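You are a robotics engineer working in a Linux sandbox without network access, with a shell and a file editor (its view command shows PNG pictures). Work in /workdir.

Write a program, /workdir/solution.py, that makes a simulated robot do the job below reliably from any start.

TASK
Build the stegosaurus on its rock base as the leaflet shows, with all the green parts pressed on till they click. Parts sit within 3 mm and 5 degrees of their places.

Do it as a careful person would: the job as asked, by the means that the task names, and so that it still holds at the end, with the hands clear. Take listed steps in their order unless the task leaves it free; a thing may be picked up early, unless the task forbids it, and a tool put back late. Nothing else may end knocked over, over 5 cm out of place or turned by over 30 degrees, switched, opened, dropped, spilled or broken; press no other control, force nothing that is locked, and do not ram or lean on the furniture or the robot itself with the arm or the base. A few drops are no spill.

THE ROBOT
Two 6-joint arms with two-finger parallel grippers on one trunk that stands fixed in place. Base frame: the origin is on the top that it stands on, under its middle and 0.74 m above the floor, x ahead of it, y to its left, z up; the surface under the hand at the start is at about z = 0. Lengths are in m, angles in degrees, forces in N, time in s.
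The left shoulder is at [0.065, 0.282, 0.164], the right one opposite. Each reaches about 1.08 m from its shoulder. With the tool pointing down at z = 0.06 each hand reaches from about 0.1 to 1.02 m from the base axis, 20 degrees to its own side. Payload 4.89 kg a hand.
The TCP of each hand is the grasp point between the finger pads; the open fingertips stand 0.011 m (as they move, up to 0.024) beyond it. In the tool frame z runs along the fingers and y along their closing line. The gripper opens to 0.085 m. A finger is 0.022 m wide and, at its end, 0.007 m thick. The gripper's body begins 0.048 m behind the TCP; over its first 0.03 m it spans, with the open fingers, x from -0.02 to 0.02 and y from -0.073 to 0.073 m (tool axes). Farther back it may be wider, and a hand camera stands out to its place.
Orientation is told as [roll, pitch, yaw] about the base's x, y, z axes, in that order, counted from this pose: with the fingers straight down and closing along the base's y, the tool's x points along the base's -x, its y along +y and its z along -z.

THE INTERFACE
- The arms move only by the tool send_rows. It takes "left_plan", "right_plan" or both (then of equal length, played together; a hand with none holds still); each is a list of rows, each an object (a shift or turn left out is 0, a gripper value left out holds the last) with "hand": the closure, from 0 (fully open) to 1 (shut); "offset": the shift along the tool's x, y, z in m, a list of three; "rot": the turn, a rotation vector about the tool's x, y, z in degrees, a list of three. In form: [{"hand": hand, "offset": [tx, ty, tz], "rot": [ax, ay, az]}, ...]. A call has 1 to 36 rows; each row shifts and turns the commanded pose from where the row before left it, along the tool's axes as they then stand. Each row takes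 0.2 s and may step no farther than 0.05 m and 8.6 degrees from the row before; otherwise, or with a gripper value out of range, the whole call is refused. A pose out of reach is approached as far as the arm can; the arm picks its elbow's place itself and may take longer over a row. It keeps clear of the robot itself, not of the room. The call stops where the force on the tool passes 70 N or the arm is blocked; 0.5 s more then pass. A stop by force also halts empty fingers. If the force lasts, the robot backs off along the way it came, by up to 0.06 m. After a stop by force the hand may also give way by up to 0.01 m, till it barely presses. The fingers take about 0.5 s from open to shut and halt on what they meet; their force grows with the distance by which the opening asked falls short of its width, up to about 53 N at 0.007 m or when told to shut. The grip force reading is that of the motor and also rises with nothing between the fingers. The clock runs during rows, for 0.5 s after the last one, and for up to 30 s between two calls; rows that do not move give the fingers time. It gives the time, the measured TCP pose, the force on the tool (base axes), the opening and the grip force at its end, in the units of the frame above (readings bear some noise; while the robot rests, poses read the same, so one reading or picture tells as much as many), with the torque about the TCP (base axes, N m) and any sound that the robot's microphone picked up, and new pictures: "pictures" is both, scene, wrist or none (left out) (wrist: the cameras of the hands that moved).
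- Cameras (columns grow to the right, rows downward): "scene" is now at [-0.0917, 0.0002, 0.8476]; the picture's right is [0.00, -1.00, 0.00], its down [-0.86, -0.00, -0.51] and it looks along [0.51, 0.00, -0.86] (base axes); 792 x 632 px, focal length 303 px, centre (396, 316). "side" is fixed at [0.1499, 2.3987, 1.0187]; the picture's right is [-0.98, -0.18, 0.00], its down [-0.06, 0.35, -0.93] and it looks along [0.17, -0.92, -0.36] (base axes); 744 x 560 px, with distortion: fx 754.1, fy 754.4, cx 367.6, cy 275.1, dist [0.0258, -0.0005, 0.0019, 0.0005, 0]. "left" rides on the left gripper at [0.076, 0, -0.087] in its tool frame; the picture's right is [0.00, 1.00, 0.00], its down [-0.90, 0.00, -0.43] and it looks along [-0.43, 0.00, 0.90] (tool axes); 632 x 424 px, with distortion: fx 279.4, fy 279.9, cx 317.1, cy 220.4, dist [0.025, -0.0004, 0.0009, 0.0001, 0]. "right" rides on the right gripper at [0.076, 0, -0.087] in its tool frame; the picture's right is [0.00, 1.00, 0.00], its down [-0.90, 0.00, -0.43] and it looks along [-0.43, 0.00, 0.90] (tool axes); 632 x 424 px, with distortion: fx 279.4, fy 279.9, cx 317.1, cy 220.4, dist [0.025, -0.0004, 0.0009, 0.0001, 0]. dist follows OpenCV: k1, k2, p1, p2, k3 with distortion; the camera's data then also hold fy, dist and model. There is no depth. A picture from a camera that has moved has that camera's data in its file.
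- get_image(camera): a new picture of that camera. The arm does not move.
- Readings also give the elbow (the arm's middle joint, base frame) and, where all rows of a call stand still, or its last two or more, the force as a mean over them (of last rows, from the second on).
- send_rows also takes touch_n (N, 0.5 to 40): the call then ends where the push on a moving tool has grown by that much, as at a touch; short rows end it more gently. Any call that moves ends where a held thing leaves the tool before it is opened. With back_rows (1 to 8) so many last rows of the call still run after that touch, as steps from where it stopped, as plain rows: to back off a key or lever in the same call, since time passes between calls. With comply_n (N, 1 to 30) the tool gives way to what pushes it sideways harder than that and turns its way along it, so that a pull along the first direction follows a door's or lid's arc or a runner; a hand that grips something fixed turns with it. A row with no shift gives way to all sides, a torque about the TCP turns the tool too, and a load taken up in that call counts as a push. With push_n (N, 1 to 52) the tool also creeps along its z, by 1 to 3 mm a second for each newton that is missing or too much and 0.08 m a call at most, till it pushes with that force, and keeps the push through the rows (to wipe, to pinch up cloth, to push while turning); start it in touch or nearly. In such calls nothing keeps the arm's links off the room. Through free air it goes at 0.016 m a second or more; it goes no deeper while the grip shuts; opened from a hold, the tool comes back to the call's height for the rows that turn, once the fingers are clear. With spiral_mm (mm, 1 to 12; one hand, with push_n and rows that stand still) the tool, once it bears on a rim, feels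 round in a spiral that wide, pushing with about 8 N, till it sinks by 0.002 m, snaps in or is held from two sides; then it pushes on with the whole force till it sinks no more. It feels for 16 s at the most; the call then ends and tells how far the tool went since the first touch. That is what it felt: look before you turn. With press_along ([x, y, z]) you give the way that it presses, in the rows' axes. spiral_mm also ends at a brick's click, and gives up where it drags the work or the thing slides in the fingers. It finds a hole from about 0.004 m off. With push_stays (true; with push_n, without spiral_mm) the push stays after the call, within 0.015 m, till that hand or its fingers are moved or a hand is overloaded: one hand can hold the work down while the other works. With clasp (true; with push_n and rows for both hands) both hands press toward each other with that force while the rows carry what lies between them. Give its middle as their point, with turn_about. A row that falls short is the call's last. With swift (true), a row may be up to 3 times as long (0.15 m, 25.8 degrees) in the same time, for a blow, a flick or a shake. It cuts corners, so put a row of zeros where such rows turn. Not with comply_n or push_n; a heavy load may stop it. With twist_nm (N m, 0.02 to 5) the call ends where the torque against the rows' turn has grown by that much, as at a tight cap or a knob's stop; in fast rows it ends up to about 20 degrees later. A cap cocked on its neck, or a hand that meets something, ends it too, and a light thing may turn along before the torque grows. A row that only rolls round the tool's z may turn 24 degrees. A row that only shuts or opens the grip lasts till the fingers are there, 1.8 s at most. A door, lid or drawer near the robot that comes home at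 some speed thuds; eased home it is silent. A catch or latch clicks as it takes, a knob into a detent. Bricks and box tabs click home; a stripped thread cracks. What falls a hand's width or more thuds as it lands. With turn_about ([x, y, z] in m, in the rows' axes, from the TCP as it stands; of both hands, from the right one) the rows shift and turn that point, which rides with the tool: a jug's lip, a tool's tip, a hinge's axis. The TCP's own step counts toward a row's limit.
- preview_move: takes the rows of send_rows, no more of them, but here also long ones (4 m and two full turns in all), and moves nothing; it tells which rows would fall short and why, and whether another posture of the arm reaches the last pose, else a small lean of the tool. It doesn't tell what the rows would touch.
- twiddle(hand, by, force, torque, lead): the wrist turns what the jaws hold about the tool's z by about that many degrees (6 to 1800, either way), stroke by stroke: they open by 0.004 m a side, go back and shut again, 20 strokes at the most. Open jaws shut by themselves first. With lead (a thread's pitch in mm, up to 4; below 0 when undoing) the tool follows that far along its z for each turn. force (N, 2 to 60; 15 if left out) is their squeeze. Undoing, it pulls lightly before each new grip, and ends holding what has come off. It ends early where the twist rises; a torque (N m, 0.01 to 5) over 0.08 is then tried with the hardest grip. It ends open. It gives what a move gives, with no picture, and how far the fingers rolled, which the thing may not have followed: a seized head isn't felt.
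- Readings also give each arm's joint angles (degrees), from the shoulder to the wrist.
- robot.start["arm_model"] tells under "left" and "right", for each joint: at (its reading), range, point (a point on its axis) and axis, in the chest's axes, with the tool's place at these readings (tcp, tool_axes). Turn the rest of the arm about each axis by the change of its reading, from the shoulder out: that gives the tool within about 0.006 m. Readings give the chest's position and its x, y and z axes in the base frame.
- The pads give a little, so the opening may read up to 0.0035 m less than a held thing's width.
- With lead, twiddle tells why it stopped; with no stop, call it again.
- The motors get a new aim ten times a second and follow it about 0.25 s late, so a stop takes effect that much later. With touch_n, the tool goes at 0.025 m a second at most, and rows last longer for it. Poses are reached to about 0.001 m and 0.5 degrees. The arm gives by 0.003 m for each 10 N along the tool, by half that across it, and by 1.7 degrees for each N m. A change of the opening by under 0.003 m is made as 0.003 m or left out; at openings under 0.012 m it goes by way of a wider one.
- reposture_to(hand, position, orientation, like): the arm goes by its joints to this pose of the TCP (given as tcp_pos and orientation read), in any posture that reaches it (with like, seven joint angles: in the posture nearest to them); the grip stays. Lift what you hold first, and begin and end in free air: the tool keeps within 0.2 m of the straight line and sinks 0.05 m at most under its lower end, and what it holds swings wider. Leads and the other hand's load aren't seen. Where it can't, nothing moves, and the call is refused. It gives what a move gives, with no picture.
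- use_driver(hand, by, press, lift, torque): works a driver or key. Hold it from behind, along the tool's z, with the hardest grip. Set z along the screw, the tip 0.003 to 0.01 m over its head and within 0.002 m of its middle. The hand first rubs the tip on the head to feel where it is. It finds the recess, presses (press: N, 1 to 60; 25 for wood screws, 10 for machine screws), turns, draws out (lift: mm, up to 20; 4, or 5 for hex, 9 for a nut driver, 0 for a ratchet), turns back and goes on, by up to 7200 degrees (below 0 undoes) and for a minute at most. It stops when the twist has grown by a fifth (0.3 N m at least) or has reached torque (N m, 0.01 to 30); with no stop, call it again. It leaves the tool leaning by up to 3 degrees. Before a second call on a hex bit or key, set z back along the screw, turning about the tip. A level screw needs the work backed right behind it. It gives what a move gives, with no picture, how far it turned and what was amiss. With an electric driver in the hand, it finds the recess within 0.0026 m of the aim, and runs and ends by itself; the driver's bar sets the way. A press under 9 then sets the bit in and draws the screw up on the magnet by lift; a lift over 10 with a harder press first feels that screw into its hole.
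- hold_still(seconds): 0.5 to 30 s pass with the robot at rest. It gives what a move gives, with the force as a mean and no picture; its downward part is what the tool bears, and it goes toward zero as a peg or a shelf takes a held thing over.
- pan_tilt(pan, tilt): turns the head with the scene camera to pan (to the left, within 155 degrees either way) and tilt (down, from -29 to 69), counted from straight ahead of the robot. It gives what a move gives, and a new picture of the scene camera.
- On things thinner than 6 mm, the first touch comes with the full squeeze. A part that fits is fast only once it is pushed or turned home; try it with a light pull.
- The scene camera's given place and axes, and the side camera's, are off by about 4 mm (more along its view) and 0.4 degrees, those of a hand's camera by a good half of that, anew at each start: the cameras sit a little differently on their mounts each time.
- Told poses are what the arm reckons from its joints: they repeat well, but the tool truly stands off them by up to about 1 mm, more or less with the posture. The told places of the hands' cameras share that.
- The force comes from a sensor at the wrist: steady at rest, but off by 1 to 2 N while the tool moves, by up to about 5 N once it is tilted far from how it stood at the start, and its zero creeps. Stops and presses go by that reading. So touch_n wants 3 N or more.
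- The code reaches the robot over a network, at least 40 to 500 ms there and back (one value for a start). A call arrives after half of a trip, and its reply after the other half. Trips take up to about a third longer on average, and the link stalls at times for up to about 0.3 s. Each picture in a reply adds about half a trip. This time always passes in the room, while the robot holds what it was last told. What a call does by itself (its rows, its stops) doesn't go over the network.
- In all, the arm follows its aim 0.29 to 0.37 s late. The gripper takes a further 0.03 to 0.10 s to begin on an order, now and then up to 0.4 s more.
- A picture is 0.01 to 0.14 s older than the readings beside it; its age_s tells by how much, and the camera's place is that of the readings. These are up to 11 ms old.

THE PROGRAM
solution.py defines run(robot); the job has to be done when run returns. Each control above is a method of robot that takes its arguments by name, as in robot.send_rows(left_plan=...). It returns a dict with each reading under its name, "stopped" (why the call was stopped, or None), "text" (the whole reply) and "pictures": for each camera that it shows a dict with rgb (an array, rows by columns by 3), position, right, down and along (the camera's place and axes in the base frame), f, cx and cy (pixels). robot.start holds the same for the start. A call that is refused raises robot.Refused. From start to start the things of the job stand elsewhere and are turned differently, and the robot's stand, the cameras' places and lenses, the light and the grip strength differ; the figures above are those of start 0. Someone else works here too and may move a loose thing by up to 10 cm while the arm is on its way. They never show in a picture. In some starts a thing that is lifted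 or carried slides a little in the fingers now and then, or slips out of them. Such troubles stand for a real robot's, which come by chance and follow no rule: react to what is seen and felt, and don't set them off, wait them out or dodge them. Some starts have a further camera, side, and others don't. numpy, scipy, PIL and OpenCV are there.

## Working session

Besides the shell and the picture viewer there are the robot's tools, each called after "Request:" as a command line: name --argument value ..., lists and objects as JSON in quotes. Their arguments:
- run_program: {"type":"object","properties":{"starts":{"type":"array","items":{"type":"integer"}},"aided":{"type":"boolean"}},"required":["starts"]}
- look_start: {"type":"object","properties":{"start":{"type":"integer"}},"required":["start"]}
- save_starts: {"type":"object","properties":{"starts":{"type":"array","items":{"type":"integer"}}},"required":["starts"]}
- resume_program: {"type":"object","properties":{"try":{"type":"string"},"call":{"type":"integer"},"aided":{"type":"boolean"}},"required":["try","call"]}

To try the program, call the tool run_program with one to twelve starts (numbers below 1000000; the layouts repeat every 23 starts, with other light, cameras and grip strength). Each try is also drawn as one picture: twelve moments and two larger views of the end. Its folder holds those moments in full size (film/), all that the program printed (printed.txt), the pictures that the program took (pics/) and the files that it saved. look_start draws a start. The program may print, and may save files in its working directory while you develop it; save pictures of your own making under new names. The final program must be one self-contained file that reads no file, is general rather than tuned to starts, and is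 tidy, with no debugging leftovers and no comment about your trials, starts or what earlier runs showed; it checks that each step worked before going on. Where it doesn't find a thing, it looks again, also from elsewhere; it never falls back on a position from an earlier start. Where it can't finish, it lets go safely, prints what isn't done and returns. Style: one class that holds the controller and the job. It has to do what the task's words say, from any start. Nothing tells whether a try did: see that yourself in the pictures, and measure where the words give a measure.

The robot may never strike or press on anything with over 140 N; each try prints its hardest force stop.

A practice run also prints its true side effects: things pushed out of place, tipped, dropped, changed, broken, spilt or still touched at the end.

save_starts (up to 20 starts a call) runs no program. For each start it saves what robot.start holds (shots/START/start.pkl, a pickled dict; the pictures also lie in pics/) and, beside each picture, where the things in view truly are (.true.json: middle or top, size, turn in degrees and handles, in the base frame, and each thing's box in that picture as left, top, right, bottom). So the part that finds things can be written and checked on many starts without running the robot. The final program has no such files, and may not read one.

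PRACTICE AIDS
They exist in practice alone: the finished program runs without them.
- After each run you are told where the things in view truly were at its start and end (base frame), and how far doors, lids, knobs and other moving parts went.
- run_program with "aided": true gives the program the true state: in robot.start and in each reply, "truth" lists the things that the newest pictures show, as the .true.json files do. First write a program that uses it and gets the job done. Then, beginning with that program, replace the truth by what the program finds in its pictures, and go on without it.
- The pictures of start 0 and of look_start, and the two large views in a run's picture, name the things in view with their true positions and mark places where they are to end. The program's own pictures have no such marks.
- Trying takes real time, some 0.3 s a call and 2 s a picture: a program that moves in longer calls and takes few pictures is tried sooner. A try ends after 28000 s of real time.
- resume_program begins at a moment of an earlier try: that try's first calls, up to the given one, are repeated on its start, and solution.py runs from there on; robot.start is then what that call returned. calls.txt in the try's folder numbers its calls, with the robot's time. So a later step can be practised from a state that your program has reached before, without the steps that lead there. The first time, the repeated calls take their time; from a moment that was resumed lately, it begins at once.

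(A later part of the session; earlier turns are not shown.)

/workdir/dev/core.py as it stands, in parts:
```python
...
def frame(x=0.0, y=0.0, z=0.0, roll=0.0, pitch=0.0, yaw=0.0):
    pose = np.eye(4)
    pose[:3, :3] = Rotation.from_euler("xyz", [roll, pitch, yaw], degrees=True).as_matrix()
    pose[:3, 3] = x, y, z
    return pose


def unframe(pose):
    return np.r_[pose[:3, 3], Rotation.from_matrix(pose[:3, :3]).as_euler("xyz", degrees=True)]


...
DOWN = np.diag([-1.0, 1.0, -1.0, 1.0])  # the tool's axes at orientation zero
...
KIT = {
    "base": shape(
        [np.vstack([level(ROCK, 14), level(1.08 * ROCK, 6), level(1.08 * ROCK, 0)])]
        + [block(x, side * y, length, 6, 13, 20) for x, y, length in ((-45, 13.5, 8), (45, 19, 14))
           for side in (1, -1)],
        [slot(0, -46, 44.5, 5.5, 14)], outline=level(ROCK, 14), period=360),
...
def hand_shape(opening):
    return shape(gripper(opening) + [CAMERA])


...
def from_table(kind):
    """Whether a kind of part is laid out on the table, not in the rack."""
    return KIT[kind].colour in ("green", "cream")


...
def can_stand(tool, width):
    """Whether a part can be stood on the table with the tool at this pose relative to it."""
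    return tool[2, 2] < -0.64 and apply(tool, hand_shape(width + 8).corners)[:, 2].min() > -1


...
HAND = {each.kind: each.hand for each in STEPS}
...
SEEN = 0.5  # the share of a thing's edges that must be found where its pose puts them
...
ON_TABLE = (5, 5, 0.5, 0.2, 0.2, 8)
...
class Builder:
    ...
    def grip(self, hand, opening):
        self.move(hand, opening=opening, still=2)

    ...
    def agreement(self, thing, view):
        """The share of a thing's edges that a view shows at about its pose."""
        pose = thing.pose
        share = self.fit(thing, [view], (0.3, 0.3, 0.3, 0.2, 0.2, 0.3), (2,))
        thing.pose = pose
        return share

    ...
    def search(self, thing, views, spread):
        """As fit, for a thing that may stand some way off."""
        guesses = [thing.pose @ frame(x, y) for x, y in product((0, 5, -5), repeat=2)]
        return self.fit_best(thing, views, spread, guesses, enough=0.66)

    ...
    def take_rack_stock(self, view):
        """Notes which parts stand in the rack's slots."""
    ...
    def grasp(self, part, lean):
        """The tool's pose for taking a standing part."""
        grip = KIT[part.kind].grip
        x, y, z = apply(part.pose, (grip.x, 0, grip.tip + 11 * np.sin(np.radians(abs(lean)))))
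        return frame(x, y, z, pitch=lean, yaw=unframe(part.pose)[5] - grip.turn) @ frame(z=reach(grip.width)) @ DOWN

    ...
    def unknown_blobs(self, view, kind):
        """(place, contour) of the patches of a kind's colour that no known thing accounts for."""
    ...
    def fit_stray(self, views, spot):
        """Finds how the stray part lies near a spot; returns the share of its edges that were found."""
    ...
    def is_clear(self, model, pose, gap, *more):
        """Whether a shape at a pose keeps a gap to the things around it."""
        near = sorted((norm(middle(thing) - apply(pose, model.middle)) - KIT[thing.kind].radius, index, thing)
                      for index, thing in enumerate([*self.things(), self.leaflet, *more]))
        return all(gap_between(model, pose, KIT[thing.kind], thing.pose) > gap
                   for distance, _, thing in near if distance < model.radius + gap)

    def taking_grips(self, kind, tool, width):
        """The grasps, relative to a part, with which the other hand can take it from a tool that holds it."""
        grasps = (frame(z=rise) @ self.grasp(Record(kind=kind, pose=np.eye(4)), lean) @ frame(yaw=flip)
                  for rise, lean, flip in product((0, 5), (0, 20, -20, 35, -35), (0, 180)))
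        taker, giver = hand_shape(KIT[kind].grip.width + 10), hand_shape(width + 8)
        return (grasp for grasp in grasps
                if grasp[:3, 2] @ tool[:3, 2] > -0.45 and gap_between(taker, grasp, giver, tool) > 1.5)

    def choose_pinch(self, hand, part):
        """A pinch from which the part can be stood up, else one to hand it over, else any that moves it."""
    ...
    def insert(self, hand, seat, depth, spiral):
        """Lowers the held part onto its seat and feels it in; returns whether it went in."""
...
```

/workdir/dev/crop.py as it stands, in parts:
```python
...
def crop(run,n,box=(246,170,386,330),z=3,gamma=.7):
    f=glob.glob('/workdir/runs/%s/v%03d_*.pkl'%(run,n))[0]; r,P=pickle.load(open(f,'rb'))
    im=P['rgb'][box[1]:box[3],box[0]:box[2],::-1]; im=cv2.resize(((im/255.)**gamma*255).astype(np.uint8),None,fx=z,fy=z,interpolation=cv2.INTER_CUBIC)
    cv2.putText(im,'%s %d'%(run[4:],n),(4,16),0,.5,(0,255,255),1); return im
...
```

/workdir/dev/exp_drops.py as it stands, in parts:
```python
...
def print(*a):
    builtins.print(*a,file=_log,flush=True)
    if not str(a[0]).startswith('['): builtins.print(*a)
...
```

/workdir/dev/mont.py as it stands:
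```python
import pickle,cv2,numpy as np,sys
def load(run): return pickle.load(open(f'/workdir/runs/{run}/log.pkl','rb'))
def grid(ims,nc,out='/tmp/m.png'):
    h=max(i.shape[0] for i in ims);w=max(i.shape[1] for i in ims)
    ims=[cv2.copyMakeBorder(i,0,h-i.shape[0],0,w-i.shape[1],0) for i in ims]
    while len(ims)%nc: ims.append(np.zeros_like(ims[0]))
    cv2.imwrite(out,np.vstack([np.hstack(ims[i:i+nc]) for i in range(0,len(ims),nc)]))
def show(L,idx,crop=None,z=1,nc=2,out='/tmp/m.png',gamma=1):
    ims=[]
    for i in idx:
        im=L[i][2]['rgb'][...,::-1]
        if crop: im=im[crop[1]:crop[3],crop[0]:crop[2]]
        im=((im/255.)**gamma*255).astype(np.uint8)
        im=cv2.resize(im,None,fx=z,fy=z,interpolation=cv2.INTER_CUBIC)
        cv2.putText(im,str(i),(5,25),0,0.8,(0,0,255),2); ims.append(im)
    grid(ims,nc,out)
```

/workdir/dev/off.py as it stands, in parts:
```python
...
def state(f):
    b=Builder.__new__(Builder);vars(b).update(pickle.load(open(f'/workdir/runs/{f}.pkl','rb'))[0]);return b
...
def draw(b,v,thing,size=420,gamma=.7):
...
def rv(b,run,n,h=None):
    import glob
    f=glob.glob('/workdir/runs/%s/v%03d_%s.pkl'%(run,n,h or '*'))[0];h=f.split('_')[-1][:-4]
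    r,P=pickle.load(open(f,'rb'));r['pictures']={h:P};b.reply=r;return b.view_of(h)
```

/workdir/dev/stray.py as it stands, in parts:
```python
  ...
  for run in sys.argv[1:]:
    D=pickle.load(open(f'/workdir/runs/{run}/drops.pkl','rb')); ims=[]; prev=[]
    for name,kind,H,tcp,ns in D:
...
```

```bash
cd /workdir; cat dev/tail.py; echo ------; cat dev/exp_drops.py; echo ------; cat dev/exp_whole.py; echo -----; cat dev/off.py; echo -----; cat dev/mk.sh dev/show.sh; cat dev/stat.py; cat dev/crop.py
```

```text
import pickle, time, warnings
np.set_printoptions(suppress=True,precision=2,linewidth=170)
class Rec:
    def __init__(s,r,n=0): s._r=r; s.n=n; s.start=r.start; s.Refused=r.Refused
    def __getattr__(s,k):
        f=getattr(s._r,k)
        def g(**a):
            s.n+=1; return f(**a)
        return g
class Dev(Builder):
    quiet=0; seat=np.eye(4)
    def say(s,*a): print('[%d %.0f]'%(s.robot.n,s.reply['time']),*a)
    def fit(s,thing,views,spread,radii=(5,3,2),calibrate=False):
        p0=thing.pose; r=super().fit(thing,views,spread,radii,calibrate)
        if not s.quiet and spread[0]!=.5 and spread[3]<8: s.say('  fit',thing.kind,'held' if thing is s.held[views[0].hand] else 'agree' if spread[0]==.3 else '','%.2f'%r,unframe(thing.pose),'d',unframe(inv(p0)@thing.pose),unframe(s.mount_error[views[0].hand]) if calibrate else '')
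        return r
    def fit_best(s,thing,views,spread,*a,**k):
        q=s.quiet; s.quiet=1; p0=thing.pose; r=super().fit_best(thing,views,spread,*a,**k); s.quiet=q
        if not q: s.say('  best',thing.kind,'held' if thing is s.held[views[0].hand] else '','%.2f'%r,unframe(thing.pose),'d',unframe(inv(p0)@thing.pose))
        return r
    def take_stock(s,v):
        s.quiet=1; super().take_stock(v); s.quiet=0
        s.say('  stock','; '.join('%s %s %.2f r%d'%(t.kind,unframe(t.pose)[[0,1,5]].round(),t.share,t.range) for t in s.loose))
    def send(s,hand,rows,**o):
        try: return super().send(hand,rows,**o)
        finally:
            extra=[l for l in s.reply['text'].split('\n') if not l.startswith(('stops so far','left_','right_','time','chest','head pan','left joints','right joints'))]
            if extra: s.say('  TEXT',hand,' | '.join(extra))
    def push(s,hand,force,seconds,**o):
        r=super().push(hand,force,seconds,**o)
        d=unframe(inv(s.seat)@s.tool(hand)@s.held[hand].pose) if s.held[hand] else unframe(s.tool(hand)@DOWN)
        s.say('  ','spiral' if 'spiral_mm' in o else 'push',hand,force,d,'F',s.reply[hand+'_wrist_force'],'open %.1f'%s.opening(hand)); return r
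    def insert(s,hand,seat,*a): s.seat=seat; return super().insert(hand,seat,*a)
    def choose_grasp(s,*a):
        r=super().choose_grasp(*a); s.say('  grasp',r,'gap %.1f'%s.clearance(s.grasp(a[1],r[0]),r[1],a[1])); return r
    def slide_leaflet(s,g): s.say('SLIDE',unframe(s.leaflet.pose),unframe(g)); super().slide_leaflet(g)
    def view_of(s,name):
        v=super().view_of(name)
        pickle.dump(({k:x for k,x in s.reply.items() if k!='pictures'},s.reply['pictures'][name]),open('v%03d_%s.pkl'%(s.robot.n,name),'wb'))
        return v
    def do(s,st):
        s.save(st.name); s.say('=====',st.name); super().do(st)
    def save(s,name):
        d={k:v for k,v in vars(s).items() if k not in('robot','reply')}; d['start']={k:v for k,v in s.start.items() if k!='pictures'}
        pickle.dump((d,s.robot.n),open(name.replace(' ','_')+'.pkl','wb'))
    @classmethod
    def resume(c,robot,f):
        s=c.__new__(c); d,n=pickle.load(open('/workdir/runs/'+f+'.pkl','rb')); vars(s).update(d); s.robot=Rec(robot,n); s.reply=robot.start; return s
------
import builtins
_log=open('log.txt','w')
def print(*a):
    builtins.print(*a,file=_log,flush=True)
    if not str(a[0]).startswith('['): builtins.print(*a)
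def run(robot):
    b=Dev(Rec(robot)); b.prepare(); rng=np.random.default_rng(int(robot.start['left_tcp_pos'][0]*1e4))
    S={s.name:s for s in STEPS}; base=b.built['base'].pose; rack=b.rack.pose
    plan=[('plaque',apply(rack,(0,0,0))[:2]+(-130,60)),('inner spike',(620,60)),('pink neck plate',apply(base,(70,0,0))[:2]),('red plate',None),('outer spike',None),
          ('yellow neck plate',apply(rack,(-60,50,0))[:2]),('front orange plate',None),('tail',None),('first front leg',None),('first hind leg',apply(base,(-45,0,0))[:2]),('second front leg',None),('head',None),('neck',None),('back',None),('belly',None)]
    drops=[]
    for name,xy in plan:
        st=S[name]; h=st.hand
        try:
            b.park(OTHER[h]); b.take(st); p=b.held[h]; T=b.tool(h); low=apply(T@p.pose,KIT[p.kind].corners)[:,2].min()
            H=rng.uniform(25,60) if xy is None and not from_table(st.kind) else rng.uniform(65,100)
            T=frame(z=H-low)@T; b.move(h,T)
            if xy is not None: T=frame(*(np.array(xy)-T[:2,3]))@T; b.move(h,T)
            b.held[h]=None; b.move(h,frame(rng.uniform(-15,15),rng.uniform(-15,15),10)@T,opening=KIT[p.kind].grip.width+6,still=3)
            x,y=T[:2,3]; x=max(x,330); ns=[]
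            b.look(h,frame(x,y,200)@DOWN,opening=85); ns.append(b.robot.n)
            for yaw in (90,-20,-130):
                b.look(h,frame(x,y,100,yaw=SIDE[h]*yaw)@DOWN); ns.append(b.robot.n)
            drops.append((name,st.kind,H,T[:3,3],ns)); b.save('drop_'+name); b.say('DROP',name,H,T[:3,3],ns)
        except (RuntimeError,robot.Refused) as e: print(name,e); b.stand_down()
    pickle.dump(drops,open('drops.pkl','wb')); b.stand_down()
------
import builtins
_log=open('log.txt','w')
def print(*a):
    builtins.print(*a,file=_log,flush=True)
    if not str(a[0]).startswith('['): builtins.print(*a)
def run(robot):
    t=time.time(); b=Dev(Rec(robot)); b.run(); print('real %.0f s'%(time.time()-t))
-----
# offline helpers
import sys,json,pickle,time; sys.path.insert(0,'/workdir/dev'); sys.path.insert(0,'/workdir')
from core import *
from mont import grid
np.set_printoptions(suppress=True,precision=2,linewidth=170)
def pic(run,n):
    j=json.load(open(f'/workdir/runs/{run}/pics/{n}.json'));j['rgb']=cv2.imread(f'/workdir/runs/{run}/pics/{n}.png')[...,::-1];return j
def state(f):
    b=Builder.__new__(Builder);vars(b).update(pickle.load(open(f'/workdir/runs/{f}.pkl','rb'))[0]);return b
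def view(b,h,P,opening=85):
    u=unframe(camera_pose(P)@inv(b.mount[h])@DOWN);b.reply={'pictures':{h:P},h+'_opening':opening/1000,h+'_tcp_pos':u[:3]/1000,h+'_orientation':u[3:]};return b.view_of(h)
def draw(b,v,thing,size=420,gamma=.7):
    pose=v.tool@thing.pose if thing is b.held[v.hand] else thing.pose;m=KIT[thing.kind]
    ix=visible_edges(v,thing.kind,pose,b.blockers(v,thing,pose))[0];al=pixels(v,apply(pose,m.corners));al=np.clip(al,0,[632,424])
    c=(al.min(0)+al.max(0))/2;z=min(7,size/(np.ptp(al,axis=0).max()+16));A=np.array([[z,0,size/2-z*c[0]],[0,z,size/2-z*c[1]]])
    im=cv2.warpAffine(((np.clip(v.image[...,::-1],0,255)/255.)**gamma*255).astype(np.uint8),A,(size,size),flags=cv2.INTER_CUBIC)
    if len(ix):
        at=pixels(v,apply(pose,m.points[ix]));along=unit(pixels(v,apply(pose,m.points[ix]+.1*m.along[ix]))-at);q,n,w=find_edges(v,at,along,2);r=((at-q)*n).sum(1)
        for p,r,w in zip(at,r,w): cv2.circle(im,tuple(((A@[*p,1])*16).astype(int)),16,(255,0,0) if w<.15 else (255,255,255) if abs(r)<.6 else (0,0,255),-1,cv2.LINE_AA,4)
    return im
def rv(b,run,n,h=None):
    import glob
    f=glob.glob('/workdir/runs/%s/v%03d_%s.pkl'%(run,n,h or '*'))[0];h=f.split('_')[-1][:-4]
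    r,P=pickle.load(open(f,'rb'));r['pictures']={h:P};b.reply=r;return b.view_of(h)
-----
cd /workdir; cat dev/core.py dev/tail.py dev/exp.py > solution.py; python3 -c "import solution"
# usage: show.sh run [from-pattern]
awk -v p="$2" 'p==""||$0~p{f=1} f' /workdir/runs/$1/log.txt | grep -v "STATE${3:+\|$3}" | sed 's/ M \[.*\]//; s/; the commanded pose.*//; s/  */ /g' | cut -c1-190
import re,sys,numpy as np
def nums(s): return np.array([float(x) for x in s.split()])
for run in sys.argv[1:]:
    T=open('/workdir/runs/%s/log.txt'%run).read(); out=[]
    for sec in T.split('===== ')[1:]:
        name=sec.split('\n')[0]; w=name.split(); name=''.join(x[0] for x in w[:-1])+w[-1][:4]
        held=[(float(m[1]),nums(m[2])) for m in re.finditer(r'held (\d\.\d\d) \[.*?\] d \[(.*?)\]',sec)]
        s=name
        for sh,d in held:
            if sh<.6 or abs(d[:3]).max()>1.6 or abs(d[3:]).max()>2.5: s+=' H(%.2f %s)'%(sh,','.join('%.1f'%x for x in d))
        ev=[]
        for m in re.finditer(r'(push|spiral) \w+ (\d+) \[(.*?)\]|(heard: \w+)|(attempt \d.*)',sec):
            if m[4]: ev.append('*' if 'snap' in m[4] else m[4]); continue
            if m[5]: ev.append('!!'+m[5]); continue
            d=nums(m[3]); f=int(m[2])
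            if m[1]=='spiral': ev.append('S(%.1f,%.1f,%.1f)'%tuple(d[:3]))
            elif f==6: ev.append('%.1f'%d[2])
            elif f>9 and (abs(d[0])<50 or f in(30,40,51)): ev.append('%dN'%f)
        out.append(s+' '+' '.join(ev).replace('* ','*'))
    print(run,'|'.join(out))
import sys; sys.path.insert(0,'/workdir/dev')
from off import *
import glob
def crop(run,n,box=(246,170,386,330),z=3,gamma=.7):
    f=glob.glob('/workdir/runs/%s/v%03d_*.pkl'%(run,n))[0]; r,P=pickle.load(open(f,'rb'))
    im=P['rgb'][box[1]:box[3],box[0]:box[2],::-1]; im=cv2.resize(((im/255.)**gamma*255).astype(np.uint8),None,fx=z,fy=z,interpolation=cv2.INTER_CUBIC)
    cv2.putText(im,'%s %d'%(run[4:],n),(4,16),0,.5,(0,255,255),1); return im
if __name__=='__main__':
    run=sys.argv[1]; box=eval(sys.argv[2]); z=float(sys.argv[3]); ims=[crop(run,int(n),box,z) for n in sys.argv[4:]]
    cols=max(1,1500//ims[0].shape[1]); 
    while len(ims)%cols and len(ims)>cols: ims.append(ims[0]*0)
    cv2.imwrite('/tmp/m.png',np.vstack([np.hstack(ims[i:i+cols]) for i in range(0,len(ims),cols)]))
```

```bash
cd /workdir; ls runs; ls runs/025_start19 | head -30; ls runs/025_start19/*.pkl | wc -l; grep -n "rack" runs/025_start19/log.txt | head -30
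```

```text
003_start8
004_start0
005_start0
006_start0
007_start0
008_start0
009_start0
010_start1
010_start10
010_start11
010_start12
010_start2
010_start3
010_start4
010_start5
010_start6
010_start7
010_start8
010_start9
011_start5
012_start5
013_start5
014_start5
015_start5
016_start5
017_start5
018_start5
019_start5
020_start5
021_start0
021_start12
021_start7
021_start8
022_start12
022_start19
022_start7
022_start8
023_start1
024_start16
024_start19
024_start20
024_start8
025_start16
025_start19
025_start20
025_start8
026_start0
026_start12
026_start17
026_start8
back.pkl
belly.pkl
calls.txt
film
film.png
first_front_leg.pkl
first_hind_leg.pkl
front_orange_plate.pkl
head.pkl
hind_orange_plate.pkl
log.txt
neck.pkl
pics
plaque.pkl
printed.txt
red_plate.pkl
second_front_leg.pkl
second_hind_leg.pkl
solution.py
tail.pkl
v001_scene.pkl
v003_left.pkl
v005_right.pkl
v007_right.pkl
v023_scene.pkl
v025_left.pkl
v027_right.pkl
v031_right.pkl
v032_right.pkl
v033_right.pkl
126
1:[5 6]   best rack  0.93 [564.4  302.49   0.87   0.2   -0.13 108.23] d [-2.2   1.35  0.87  0.2  -0.13  0.23]
30:[45 90]   best rack  0.68 [563.81 303.01   0.67   0.22  -0.12 108.49] d [ 0.68  0.4   0.67  0.22 -0.12  0.26]
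186:[296 515]   best rack  0.73 [563.85 302.9    0.69   0.3   -0.1  108.54] d [-0.12 -0.    0.01  0.08  0.01  0.05]
225:[365 681]   best rack  0.66 [565.1  300.35   0.57   0.42  -0.   108.95] d [-2.81 -0.37 -0.11  0.13  0.1   0.42]
236:[383 713]   best rack  0.68 [564.66 300.31   0.51   0.53   0.06 109.04] d [ 0.1   0.43 -0.07  0.11  0.07  0.08]
249:[402 753]   best rack  0.69 [564.17 300.28   0.69   0.53   0.07 109.11] d [0.14 0.47 0.18 0.01 0.01 0.07]
256:[428 785]   best rack  0.75 [564.21 300.16   0.68   0.44   0.09 109.28] d [-0.13  0.01 -0.01 -0.09  0.03  0.17]
257:[430 786]   best rack  0.72 [564.11 300.38   0.43   0.42   0.17 109.2 ] d [ 0.24  0.02 -0.26 -0.02  0.07 -0.08]
258:[432 788]   best rack  0.67 [564.79 300.07   0.58   0.61  -0.3  109.37] d [-0.52 -0.54  0.16  0.19 -0.47  0.17]
259:hind orange plate, attempt 2: no orange plate is to be seen in the rack
261:[450 809]   best rack  0.78 [564.36 299.67   0.76   0.56  -0.38 109.45] d [-0.23  0.53  0.17 -0.05 -0.07  0.08]
262:[452 810]   best rack  0.79 [564.11 299.94   0.71   0.42  -0.05 109.3 ] d [ 0.34  0.15 -0.05 -0.14  0.32 -0.15]
263:[454 812]   best rack  0.66 [564.38 299.39   0.67   0.56  -0.33 109.49] d [-0.61 -0.08 -0.04  0.14 -0.28  0.18]
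264:hind orange plate, attempt 3: no orange plate is to be seen in the rack
266:[472 833]   best rack  0.67 [564.46 299.4    0.74   0.66  -0.37 109.55] d [-0.01 -0.08  0.07  0.11 -0.03  0.07]
267:[474 834]   best rack  0.71 [563.87 299.91   0.9    0.54  -0.07 109.26] d [ 0.68  0.39  0.16 -0.12  0.3  -0.3 ]
268:[476 836]   best rack  0.66 [564.94 299.7    0.33   0.74  -0.36 109.63] d [-0.54 -0.95 -0.57  0.2  -0.29  0.37]
269:hind orange plate, attempt 4: no orange plate is to be seen in the rack
```

```bash
cd /workdir; cat > /tmp/t_rack.py <<'E'
import sys; sys.path.insert(0,'/workdir/dev')
from off import *
import re,glob,os
for run in ['025_start8','025_start16','025_start19','025_start20','022_start12','022_start7']:
    f='/workdir/runs/%s/log.txt'%run
    T=open(f).read()
    for sec in T.split('===== ')[1:]:
        name=sec.split('\n')[0]
        m=re.search(r'\[(\d+) \d+\]\s+(best|fit) rack',sec)
        if not m: continue
        n=int(m[1])
        try:
            b=state(run+'/'+name.replace(' ','_')); b.stray=None
            v=rv(b,run,n)
        except Exception as e: print(run,name,e); continue
        s=b.search(b.rack,[v],ON_TABLE); t=time.time(); b.take_rack_stock(v)
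        print(run,name[:14].ljust(14),'%.2f'%s,' '.join('%s%.2f'%(p.kind[:3],p.share) for p in b.loose if not from_table(p.kind)),'%.1fs'%(time.time()-t))
E
python3 /tmp/t_rack.py
```

```text
025_start8 plaque         0.83 ora0.93 pla0.89 yel0.95 yel0.92 pin0.93 red0.91 ora0.94 pin0.91 spi0.76 spi0.74 0.1s
025_start8 front orange p 0.73 ora0.95 yel0.89 yel0.91 pin0.90 red0.91 ora0.95 pin0.92 spi0.82 spi0.72 0.1s
025_start8 red plate      0.75 ora0.91 yel0.91 yel0.93 pin0.91 red0.93 pin0.85 spi0.76 spi0.72 0.1s
025_start8 hind orange pl 0.82 ora0.93 yel0.89 yel0.90 pin0.85 pin0.90 spi0.67 spi0.74 0.1s
025_start8 pink neck plat 0.69 yel0.90 yel0.92 pin0.93 pin0.92 spi0.74 spi0.78 0.1s
025_start8 yellow neck pl 0.81 yel0.90 yel0.91 pin0.90 spi0.70 spi0.68 0.1s
025_start8 yellow tail pl 0.69 yel0.90 pin0.86 spi0.77 spi0.82 0.1s
025_start8 pink tail plat 0.82 pin0.90 spi0.71 spi0.68 0.1s
025_start8 inner spike    0.74 spi0.64 spi0.73 0.1s
025_start8 outer spike    0.77 spi0.73 0.1s
025_start16 plaque         0.68 spi0.79 spi0.88 pin0.90 ora0.94 red0.93 pin0.89 yel0.92 yel0.91 pla0.90 ora0.90 0.1s
025_start16 front orange p 0.67 spi0.87 pin0.87 ora0.90 red0.93 pin0.90 yel0.94 yel0.91 ora0.91 0.1s
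025_start16 red plate      0.67 spi0.89 pin0.83 ora0.90 red0.92 pin0.87 yel0.91 yel0.89 0.1s
025_start16 hind orange pl 0.64 spi0.85 pin0.86 ora0.91 pin0.88 yel0.89 yel0.90 0.1s
025_start16 pink neck plat 0.63 spi0.60 spi0.88 pin0.89 pin0.90 yel0.92 yel0.90 0.1s
025_start16 yellow neck pl 0.74 spi0.75 spi0.87 pin0.91 yel0.91 yel0.89 0.1s
025_start16 yellow tail pl 0.74 spi0.73 spi0.83 pin0.91 yel0.90 0.1s
025_start16 pink tail plat 0.76 spi0.71 spi0.86 pin0.89 0.1s
025_start16 inner spike    0.79 spi0.71 spi0.87 0.1s
025_start16 outer spike    0.75 spi0.74 0.1s
025_start19 plaque         0.68 ora0.95 pla0.92 yel0.95 yel0.97 pin0.96 red0.95 ora0.94 pin0.93 spi0.89 spi0.89 0.1s
025_start19 front orange p 0.73 ora0.96 yel0.91 yel0.95 pin0.97 red0.96 ora0.98 pin0.91 spi0.89 spi0.84 0.1s
025_start19 red plate      0.71 yel0.94 yel0.96 pin0.95 red0.95 ora0.95 pin0.93 spi0.90 spi0.91 0.1s
025_start19 hind orange pl 0.69 yel0.94 yel0.97 pin0.97 ora0.96 pin0.93 spi0.87 spi0.89 0.1s
025_start20 plaque         0.61 ora0.91 pla0.91 yel0.95 yel0.91 pin0.90 red0.95 ora0.92 pin0.94 spi0.89 spi0.69 0.1s
025_start20 front orange p 0.74 ora0.93 yel0.92 yel0.96 pin0.93 red0.96 ora0.94 pin0.91 spi0.91 spi0.84 0.1s
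025_start20 red plate      0.70 ora0.90 yel0.96 yel0.91 pin0.90 red0.93 pin0.94 spi0.91 spi0.84 0.1s
025_start20 hind orange pl 0.72 ora0.94 yel0.97 yel0.91 pin0.91 pin0.91 spi0.91 spi0.80 0.1s
025_start20 pink neck plat 0.79 yel0.97 yel0.94 pin0.92 pin0.94 spi0.92 spi0.88 0.1s
025_start20 yellow neck pl 0.75 yel0.96 yel0.94 pin0.92 spi0.92 spi0.86 0.1s
025_start20 yellow tail pl 0.64 yel0.91 pin0.92 spi0.91 spi0.84 0.1s
025_start20 pink tail plat 0.70 pin0.93 spi0.93 spi0.90 0.1s
025_start20 inner spike    0.69 spi0.90 spi0.80 0.1s
025_start20 outer spike    0.81 spi0.80 0.1s
022_start12 plaque         0.68 ora0.87 pla0.78 yel0.92 yel0.88 pin0.80 red0.86 ora0.86 pin0.88 spi0.74 spi0.73 0.1s
022_start12 front orange p 0.67 ora0.85 yel0.90 yel0.85 pin0.77 red0.86 ora0.83 pin0.80 spi0.66 spi0.77 0.1s
022_start12 red plate      0.68 yel0.89 yel0.86 pin0.79 red0.86 ora0.58 pin0.81 spi0.77 spi0.75 0.1s
022_start12 hind orange pl 0.64 yel0.87 yel0.87 pin0.81 ora0.84 pin0.78 spi0.76 spi0.72 0.1s
022_start12 pink neck plat 0.66 yel0.90 yel0.86 pin0.81 pin0.84 spi0.74 spi0.81 0.1s
022_start12 yellow neck pl 0.65 yel0.91 yel0.86 pin0.83 spi0.73 spi0.71 0.1s
022_start12 yellow tail pl 0.67 yel0.89 pin0.83 spi0.73 spi0.70 0.1s
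022_start12 pink tail plat 0.64 pin0.85 spi0.74 spi0.80 0.1s
022_start12 inner spike    0.68 spi0.69 spi0.67 0.1s
022_start12 outer spike    0.66 spi0.73 0.1s
022_start7 plaque         0.89 spi0.80 spi0.93 pin0.93 ora0.93 red0.93 pin0.95 yel0.94 yel0.95 pla0.92 ora0.92 0.1s
022_start7 front orange p 0.84 spi0.75 spi0.86 pin0.95 ora0.92 red0.95 pin0.94 yel0.94 yel0.97 ora0.91 0.1s
022_start7 red plate      0.64 spi0.91 spi0.93 pin0.91 red0.97 pin0.97 yel0.96 yel0.96 ora0.95 0.1s
022_start7 hind orange pl 0.78 spi0.91 spi0.95 pin0.94 pin0.96 yel0.98 yel0.95 ora0.93 0.1s
022_start7 pink neck plat 0.88 spi0.90 spi0.93 pin0.94 pin0.95 yel0.96 yel0.98 0.1s
022_start7 yellow neck pl 0.81 spi0.91 spi0.87 pin0.96 yel0.96 yel0.98 0.1s
022_start7 yellow tail pl 0.88 spi0.88 spi0.92 pin0.92 yel0.96 0.1s
022_start7 pink tail plat 0.85 spi0.80 spi0.90 pin0.94 0.1s
022_start7 inner spike    0.78 spi0.80 spi0.90 0.1s
022_start7 outer spike    0.76 spi0.89 0.1s
```

```bash
cd /workdir; cat > /tmp/t_stray.py <<'E'
import sys; sys.path.insert(0,'/workdir/dev')
from off import *
import os
for run in sys.argv[1:]:
    ims=[]
    for name,kind,H,tcp,ns in pickle.load(open(f'/workdir/runs/{run}/drops.pkl','rb')):
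        b=state(run+'/drop_'+name.replace(' ','_')); t=time.time()
        b.stray=Record(kind=kind,pose=frame(*tcp))
        views=[rv(b,run,n) for n in ns]
        spots=[s for v in views[:1] for s,_ in b.unknown_blobs(v,kind)]
        spots.sort(key=lambda s:norm((s-tcp)[:2]))
        res=[]
        for spot in [tcp]+spots[:2]:
            b.stray.pose=frame(*tcp)
            sh=b.fit_stray(views[1:],spot); res.append('%.2f'%sh)
            if sh>SEEN: break
        f=f'/workdir/runs/{run}/stray_%s.pkl'%name.replace(' ','_')
        pickle.dump((b.stray.pose,sh),open(f.replace('stray_','stray2_'),'wb'))
        print(run,name.ljust(20),len(spots),res,unframe(b.stray.pose).round(1),'%.1fs'%(time.time()-t),flush=True)
        im=draw(b,max(views[1:],key=lambda v:b.agreement(b.stray,v)),b.stray,300); cv2.putText(im,name,(4,16),0,.5,(0,255,255),1); ims.append(im)
    while len(ims)%5: ims.append(ims[0]*0)
    cv2.imwrite('/tmp/s_%s.png'%run,np.vstack([np.hstack(ims[i:i+5]) for i in range(0,len(ims),5)]))
E
(python3 /tmp/t_stray.py 026_start0 026_start8 > /tmp/a.txt 2>&1 &) ; python3 /tmp/t_stray.py 026_start12 026_start17 > /tmp/b.txt 2>&1; sleep 15; cat /tmp/a.txt /tmp/b.txt
```

```text
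026_start0 plaque               2 ['0.81'] [404.9 371.8   0.2   0.1   0.  -80.8] 1.7s
026_start0 inner spike          6 ['0.21', '0.68'] [ 649.8   54.6    2.6    2.4  -90.  -162.1] 1.0s
026_start0 pink neck plate      1 ['0.89'] [541.9  -5.2  14.9   0.1   0.1  99.1] 0.9s
026_start0 red plate            1 ['0.94'] [564.2 315.1   5.9   0.7  -0.3 -80.2] 0.9s
026_start0 outer spike          3 ['0.53'] [487.9 404.    9.1  -3.7   0.4 100.1] 1.6s
026_start0 yellow neck plate    2 ['0.76'] [489.4 244.    2.6 -90.    0.   85.1] 0.9s
026_start0 front orange plate   2 ['0.93'] [520.9 206.2   5.8   0.2  -0.  -79.9] 1.1s
026_start0 tail                 1 ['0.06', '0.88'] [419.  139.8  -0.   -0.   -0.   86.7] 0.5s
026_start0 first front leg      0 ['0.16'] [ 653.1 -186.4  126.1    0.1   -2.4   -0.3] 0.1s
026_start0 first hind leg       2 ['0.82'] [ 509.4 -102.3   26.2   87.5   29.2   63.3] 2.0s
026_start0 second front leg     2 ['0.75'] [ 588.7 -276.9    0.    -0.1   -0.   -64.6] 1.8s
026_start0 head                 2 ['0.80'] [ 292.6 -436.    11.3  -88.9    2.6   21.8] 1.0s
026_start0 neck                 5 ['0.09', '0.84'] [ 312.3 -228.5   20.3 -126.3   -5.    71.2] 1.0s
026_start0 back                 2 ['0.80'] [ 460.  -285.6   -0.1    0.    -0.1  -84.2] 2.0s
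026_start0 belly                1 ['0.76'] [ 538.3 -336.4    0.3   -0.1    0.    85.8] 3.5s
026_start8 plaque               5 ['0.86'] [ 376.7  333.1    4.1   91.6    0.5 -113.9] 1.0s
026_start8 inner spike          2 ['0.20', '0.60'] [ 650.4   51.9    5.4 -147.2   88.  -147.9] 1.9s
026_start8 pink neck plate      2 ['0.81'] [440.5  33.8  16.3  -0.7  -0.1  68.7] 1.5s
026_start8 red plate            1 ['0.85'] [ 549.3  285.5   25.2 -118.1   -0.4 -112.9] 1.8s
026_start8 outer spike          2 ['0.42', '0.42', '0.12'] [528.9 401.2  14.   -0.   -0.    3.2] 3.6s
026_start8 yellow neck plate    2 ['0.20', '0.88'] [ 618.   312.1    3.6  -88.5   -1.2 -115.8] 1.1s
026_start8 front orange plate   2 ['0.87'] [509.6 351.8  15.8 -38.1 -55.  -78.6] 0.9s
026_start8 tail                 1 ['0.12', '0.71'] [384.7 165.3   0.6   0.1  -0.3  94. ] 1.0s
026_start8 first front leg      2 ['0.66'] [ 599.7 -261.8   -0.2    0.     0.   110.4] 1.7s
026_start8 first hind leg       3 ['0.80'] [ 469.7  -67.3   24.7   89.3  -11.  -100.7] 1.9s
026_start8 second front leg     1 ['0.80'] [ 617.4 -375.    10.7 -175.1   89.9  -47.9] 1.8s
026_start8 head                 2 ['0.71'] [ 546.4 -479.2   -0.3   -0.    -0.    79.4] 1.1s
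026_start8 neck                 3 ['0.80'] [ 371.6 -261.3   -0.2    0.    -0.    94.8] 1.5s
026_start8 back                 4 ['0.78'] [ 438.2 -318.8   -0.6   -0.    -0.   -90.8] 1.9s
026_start8 belly                1 ['0.70'] [ 518.5 -319.5   -0.1   -0.     0.2  116.6] 3.5s
026_start12 plaque               3 ['0.06', '0.77'] [403.2 393.2   2.4 -90.   -0.   -2.6] 1.8s
026_start12 inner spike          1 ['0.12', '0.64'] [653.6  69.7   2.7  -6.7  89.9   3.2] 1.1s
026_start12 pink neck plate      2 ['0.84'] [455.8 -16.3  14.8  -0.4   0.8 107.8] 1.6s
026_start12 red plate            1 ['0.85'] [572.5 254.9   5.6  -0.5   0.7 107.9] 1.5s
026_start12 outer spike          2 ['0.59'] [541.4 350.4   8.2  -2.2   0.4 109.5] 1.9s
026_start12 yellow neck plate    2 ['0.73'] [513.  172.4   2.5  90.   -0.  -80.1] 1.5s
026_start12 front orange plate   2 ['0.84'] [546.1 136.3  11.8  -0.4  57.3 103.1] 1.5s
026_start12 tail                 1 ['0.09', '0.83'] [401.7 228.3  -0.1  -0.   -0.   83.4] 1.5s
026_start12 first front leg      1 ['0.86'] [ 606.2 -160.1   10.3  -90.    40.6  -22.1] 0.4s
026_start12 first hind leg       2 ['0.83'] [ 488.3 -153.4   24.   -90.     0.    86.9] 1.1s
026_start12 second front leg     2 ['0.81'] [ 594.6 -309.3   -0.1   -0.     0.   -92.6] 1.0s
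026_start12 neck                 2 ['0.84'] [ 262.1 -262.8    0.1   -0.     0.1  122. ] 0.8s
026_start12 back                 2 ['0.83'] [ 434.  -278.1   29.4  130.4    0.1  100.6] 1.8s
026_start12 belly                1 ['0.78'] [ 540.1 -323.5    0.2   -0.1    0.   116.7] 3.7s
026_start17 plaque               4 ['0.13', '0.26', '0.22'] [ 496.6  252.1   12.7  -90.    -0.  -170.8] 3.0s
026_start17 inner spike          1 ['0.47', '0.21'] [620.1  60.1 121.8   8.2   9.8   9.5] 1.0s
026_start17 pink neck plate      2 ['0.85'] [480.1   1.3  15.4   0.   -0.7 -87.3] 1.4s
026_start17 red plate            1 ['0.91'] [524.6 239.5   6.3   9.6  -0.2  91.7] 1.0s
026_start17 outer spike          1 ['0.27', '0.17'] [522.9 336.7  14.    0.    0.    1.2] 1.9s
026_start17 yellow neck plate    2 ['0.79'] [584.4 297.8   2.6  90.   -0.  -66.1] 1.1s
026_start17 front orange plate   2 ['0.86'] [463.8 288.    6.3  -0.7   0.1  91.5] 1.2s
026_start17 tail                 1 ['0.09', '0.85'] [379.6 234.    0.3  -0.   -0.1  81. ] 0.7s
026_start17 first front leg      2 ['0.72'] [ 589.6 -201.8   -0.1   -0.    -0.   -80.2] 1.6s
026_start17 first hind leg       1 ['0.79'] [ 513.2 -109.7   21.1   -0.1    0.2 -108.4] 1.9s
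026_start17 second front leg     3 ['0.75'] [ 589.6 -201.8   -0.     0.1   -0.   102. ] 1.7s
026_start17 head                 2 ['0.74'] [ 434.7 -470.7    0.    -0.     0.    66.3] 1.0s
026_start17 neck                 2 ['0.80'] [ 357.4 -304.4    0.2    0.     0.1   83.7] 1.4s
026_start17 back                 3 ['0.07', '0.11', '0.20'] [ 422.2 -486.4   55.   -68.3  -90.  -148. ] 3.0s
026_start17 belly                1 ['0.72'] [ 533.1 -364.8    0.2    0.     0.1   84.1] 3.5s
```

```bash
cd /workdir; python3 - <<'E'
import sys; sys.path.insert(0,'/workdir/dev')
from off import *
from crop import crop
ims=[]
for run,nm in (('026_start17','back'),('026_start17','plaque'),('026_start17','inner spike'),('026_start17','outer spike')):
  for name,kind,H,tcp,ns in pickle.load(open(f'/workdir/runs/{run}/drops.pkl','rb')):
    if name==nm:
        print(name,tcp,ns); ims.append(np.hstack([crop(run,n,(0,0,632,424),.62) for n in ns]))
cv2.imwrite('/tmp/m.png',np.vstack(ims))
E
```

```text
back [ 435.6  -328.2   121.05] [227, 228, 229, 230]
plaque [366.54 299.88 122.49] [35, 36, 37, 38]
inner spike [620.    60.   122.33] [50, 51, 52, 53]
outer spike [521.9  338.5   77.83] [93, 94, 95, 96]
```

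View /tmp/m.png

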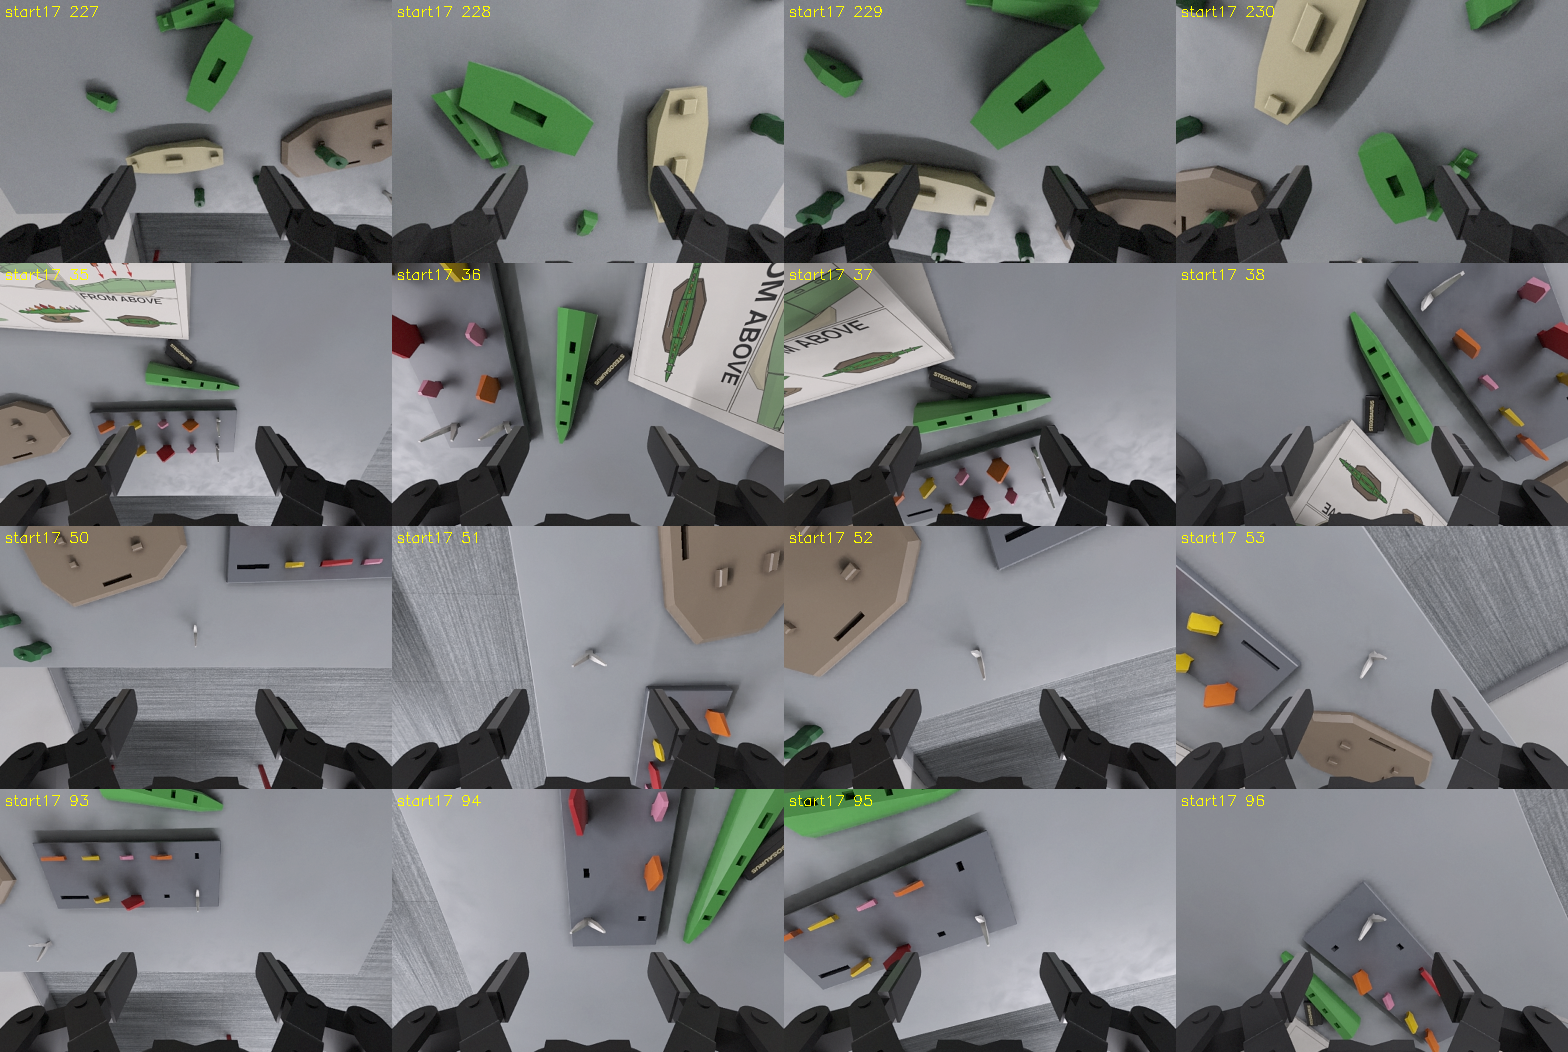

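```bash
cd /workdir; cat > /tmp/t_pinch.py <<'E'
import sys; sys.path.insert(0,'/workdir/dev')
from off import *
import os
for run in sys.argv[1:]:
    for name,kind,H,tcp,ns in pickle.load(open(f'/workdir/runs/{run}/drops.pkl','rb')):
        b=state(run+'/drop_'+name.replace(' ','_')); t=time.time()
        pose,sh=pickle.load(open(f'/workdir/runs/{run}/stray2_%s.pkl'%name.replace(' ','_'),'rb'))
        if sh<SEEN: continue
        v=rv(b,run,ns[-1]); b.reaches=lambda *a:True; hand=HAND[kind]
        part=b.stray=Record(kind=kind,pose=pose); out=''
        if part.pose[2,2]>0.998 and b.is_clear(hand_shape(KIT[kind].grip.width+9),b.grasp(part,0),0.5): print(run,name,'stands'); continue
        try:
            tool,width=b.choose_pinch(hand,part); hold=inv(part.pose)@tool
            out='tool %s w %d hold %s'%(unframe(tool@DOWN).round(),width,unframe(hold@DOWN).round())
            if can_stand(hold,width): out+=' CAN STAND'
            else: out+=' handover %d'%len(list(b.taking_grips(kind,hold,width)))
        except Exception as e: out='ERR %r'%e
        print(run,name.ljust(18),unframe(pose).round(),out,'%.1fs'%(time.time()-t),flush=True)
E
(python3 /tmp/t_pinch.py 026_start0 026_start8 > /tmp/a.txt 2>&1 &) ; python3 /tmp/t_pinch.py 026_start12 026_start17 > /tmp/b.txt 2>&1; sleep 20; cat /tmp/a.txt /tmp/b.txt | sed 's/  */ /g; s/\. / /g'
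```

```text
026_start0 plaque stands
026_start0 inner spike [ 650 55 3 2 -90 -162.] tool [ 649 54 25 0 -0 -160.] w 8 hold [23 0 -1 0 90 0.] handover 10 0.2s
026_start0 pink neck plate stands
026_start0 red plate stands
026_start0 outer spike [488 404 9 -4 0 100.] tool [487 404 47 -0 0 10.] w 5 hold [ 0 -1 38 -0 4 -90.] CAN STAND 0.1s
026_start0 yellow neck plate [489 244 3 -90 0 85.] tool [464 243 25 0 0 30.] w 20 hold [ -4 -22 26 90 55 -0.] handover 2 0.2s
026_start0 front orange plate stands
026_start0 tail stands
026_start0 first hind leg [ 509 -102 26 87 29 63.] tool [ 529 -101 53 2 -20 -116.] w 36 hold [ -5 27 18 90 0 -171.] handover 12 1.3s
026_start0 second front leg stands
026_start0 head [ 293 -436 11 -89 3 22.] tool [ 281 -437 24 -2 -0 -45.] w 45 hold [-11 -12 3 85 66 -5.] handover 8 3.3s
026_start0 neck [ 312 -229 20 -126 -5 71.] tool [ 270 -307 29 -36 0 68.] w 5 hold [-87 -22 2 90 0 6.] handover 20 0.4s
026_start0 back [ 460 -286 -0 0 -0 -84.] tool [ 457 -285 27 7 0 -84.] w 51 hold [-1 -3 27 7 0 0.] CAN STAND 0.2s
026_start0 belly stands
026_start8 plaque [ 377 333 4 92 1 -114.] tool [356 342 24 1 -45 -24.] w 52 hold [-0 21 22 0 47 90.] CAN STAND 0.1s
026_start8 inner spike [ 650 52 5 -147 88 -148.] tool [650 52 28 -1 0 -1.] w 8 hold [ -22 0 -2 -180 -88 -180.] handover 10 0.1s
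026_start8 pink neck plate stands
026_start8 red plate [ 549 285 25 -118 -0 -113.] tool [546 287 38 0 0 157.] w 16 hold [ 0 -10 -9 180 62 90.] handover 11 0.2s
026_start8 yellow neck plate [ 618 312 4 -89 -1 -116.] tool [639 298 26 0 0 119.] w 20 hold [ 4 -22 26 -87 55 -177.] handover 2 0.1s
026_start8 front orange plate [510 352 16 -38 -55 -79.] tool [ 530 378 45 -20 -19 -101.] w 5 hold [12 -1 42 4 40 3.] CAN STAND 0.1s
026_start8 tail stands
026_start8 first front leg stands
026_start8 first hind leg [ 470 -67 25 89 -11 -101.] tool [433 -53 48 15 44 164.] w 33 hold [ -3 24 40 23 -45 -107.] CAN STAND 0.4s
026_start8 second front leg [ 617 -375 11 -175 90 -48.] tool [ 599 -351 26 -0 45 127.] w 17 hold [-15 0 30 -0 -45 0.] CAN STAND 0.4s
026_start8 head stands
026_start8 neck stands
026_start8 back stands
026_start8 belly stands
026_start12 plaque [403 393 2 -90 -0 -3.] tool [404 417 23 -0 45 87.] w 52 hold [ -0 -21 24 -0 -45 90.] CAN STAND 0.1s
026_start12 inner spike [654 70 3 -7 90 3.] tool [653 70 25 -0 0 10.] w 8 hold [-23 0 -1 0 -90 -0.] handover 10 0.2s
026_start12 pink neck plate stands
026_start12 red plate stands
026_start12 outer spike stands
026_start12 yellow neck plate [513 172 3 90 -0 -80.] tool [ 488 164 25 -0 0 -135.] w 20 hold [ 4 22 26 -90 -55 -0.] handover 2 0.2s
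026_start12 front orange plate [546 136 12 -0 57 103.] tool [540 166 46 2 20 101.] w 5 hold [-12 -1 44 4 -37 -2.] CAN STAND 0.1s
026_start12 tail stands
026_start12 first front leg [ 606 -160 10 -90 41 -22.] tool [ 617 -123 29 12 -44 -114.] w 21 hold [ -15 -12 39 9 46 -133.] CAN STAND 0.8s
026_start12 first hind leg [ 488 -153 24 -90 0 87.] tool [ 470 -156 52 0 -20 87.] w 36 hold [ -3 -28 18 90 0 -20.] handover 12 1.3s
026_start12 second front leg stands
026_start12 neck stands
026_start12 back [ 434 -278 29 130 0 101.] tool [ 449 -310 55 8 -20 -92.] w 28 hold [-34 26 -10 135 22 173.] handover 4 1.0s
026_start12 belly [ 540 -323 0 -0 0 117.] tool [ 539 -320 33 1 0 119.] w 55 hold [ 4 -1 33 1 -0 2.] CAN STAND 1.1s
026_start17 pink neck plate stands
026_start17 red plate [525 239 6 10 -0 92.] tool [531 240 48 7 0 92.] w 5 hold [ 1 1 42 -3 0 -0.] CAN STAND 0.1s
026_start17 yellow neck plate [584 298 3 90 -0 -66.] tool [ 585 298 25 0 0 -156.] w 10 hold [ -0 23 -1 0 -90 -90.] handover 20 0.1s
026_start17 front orange plate stands
026_start17 tail stands
026_start17 first front leg stands
026_start17 first hind leg stands
026_start17 second front leg stands
026_start17 head stands
026_start17 neck stands
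026_start17 belly stands
```

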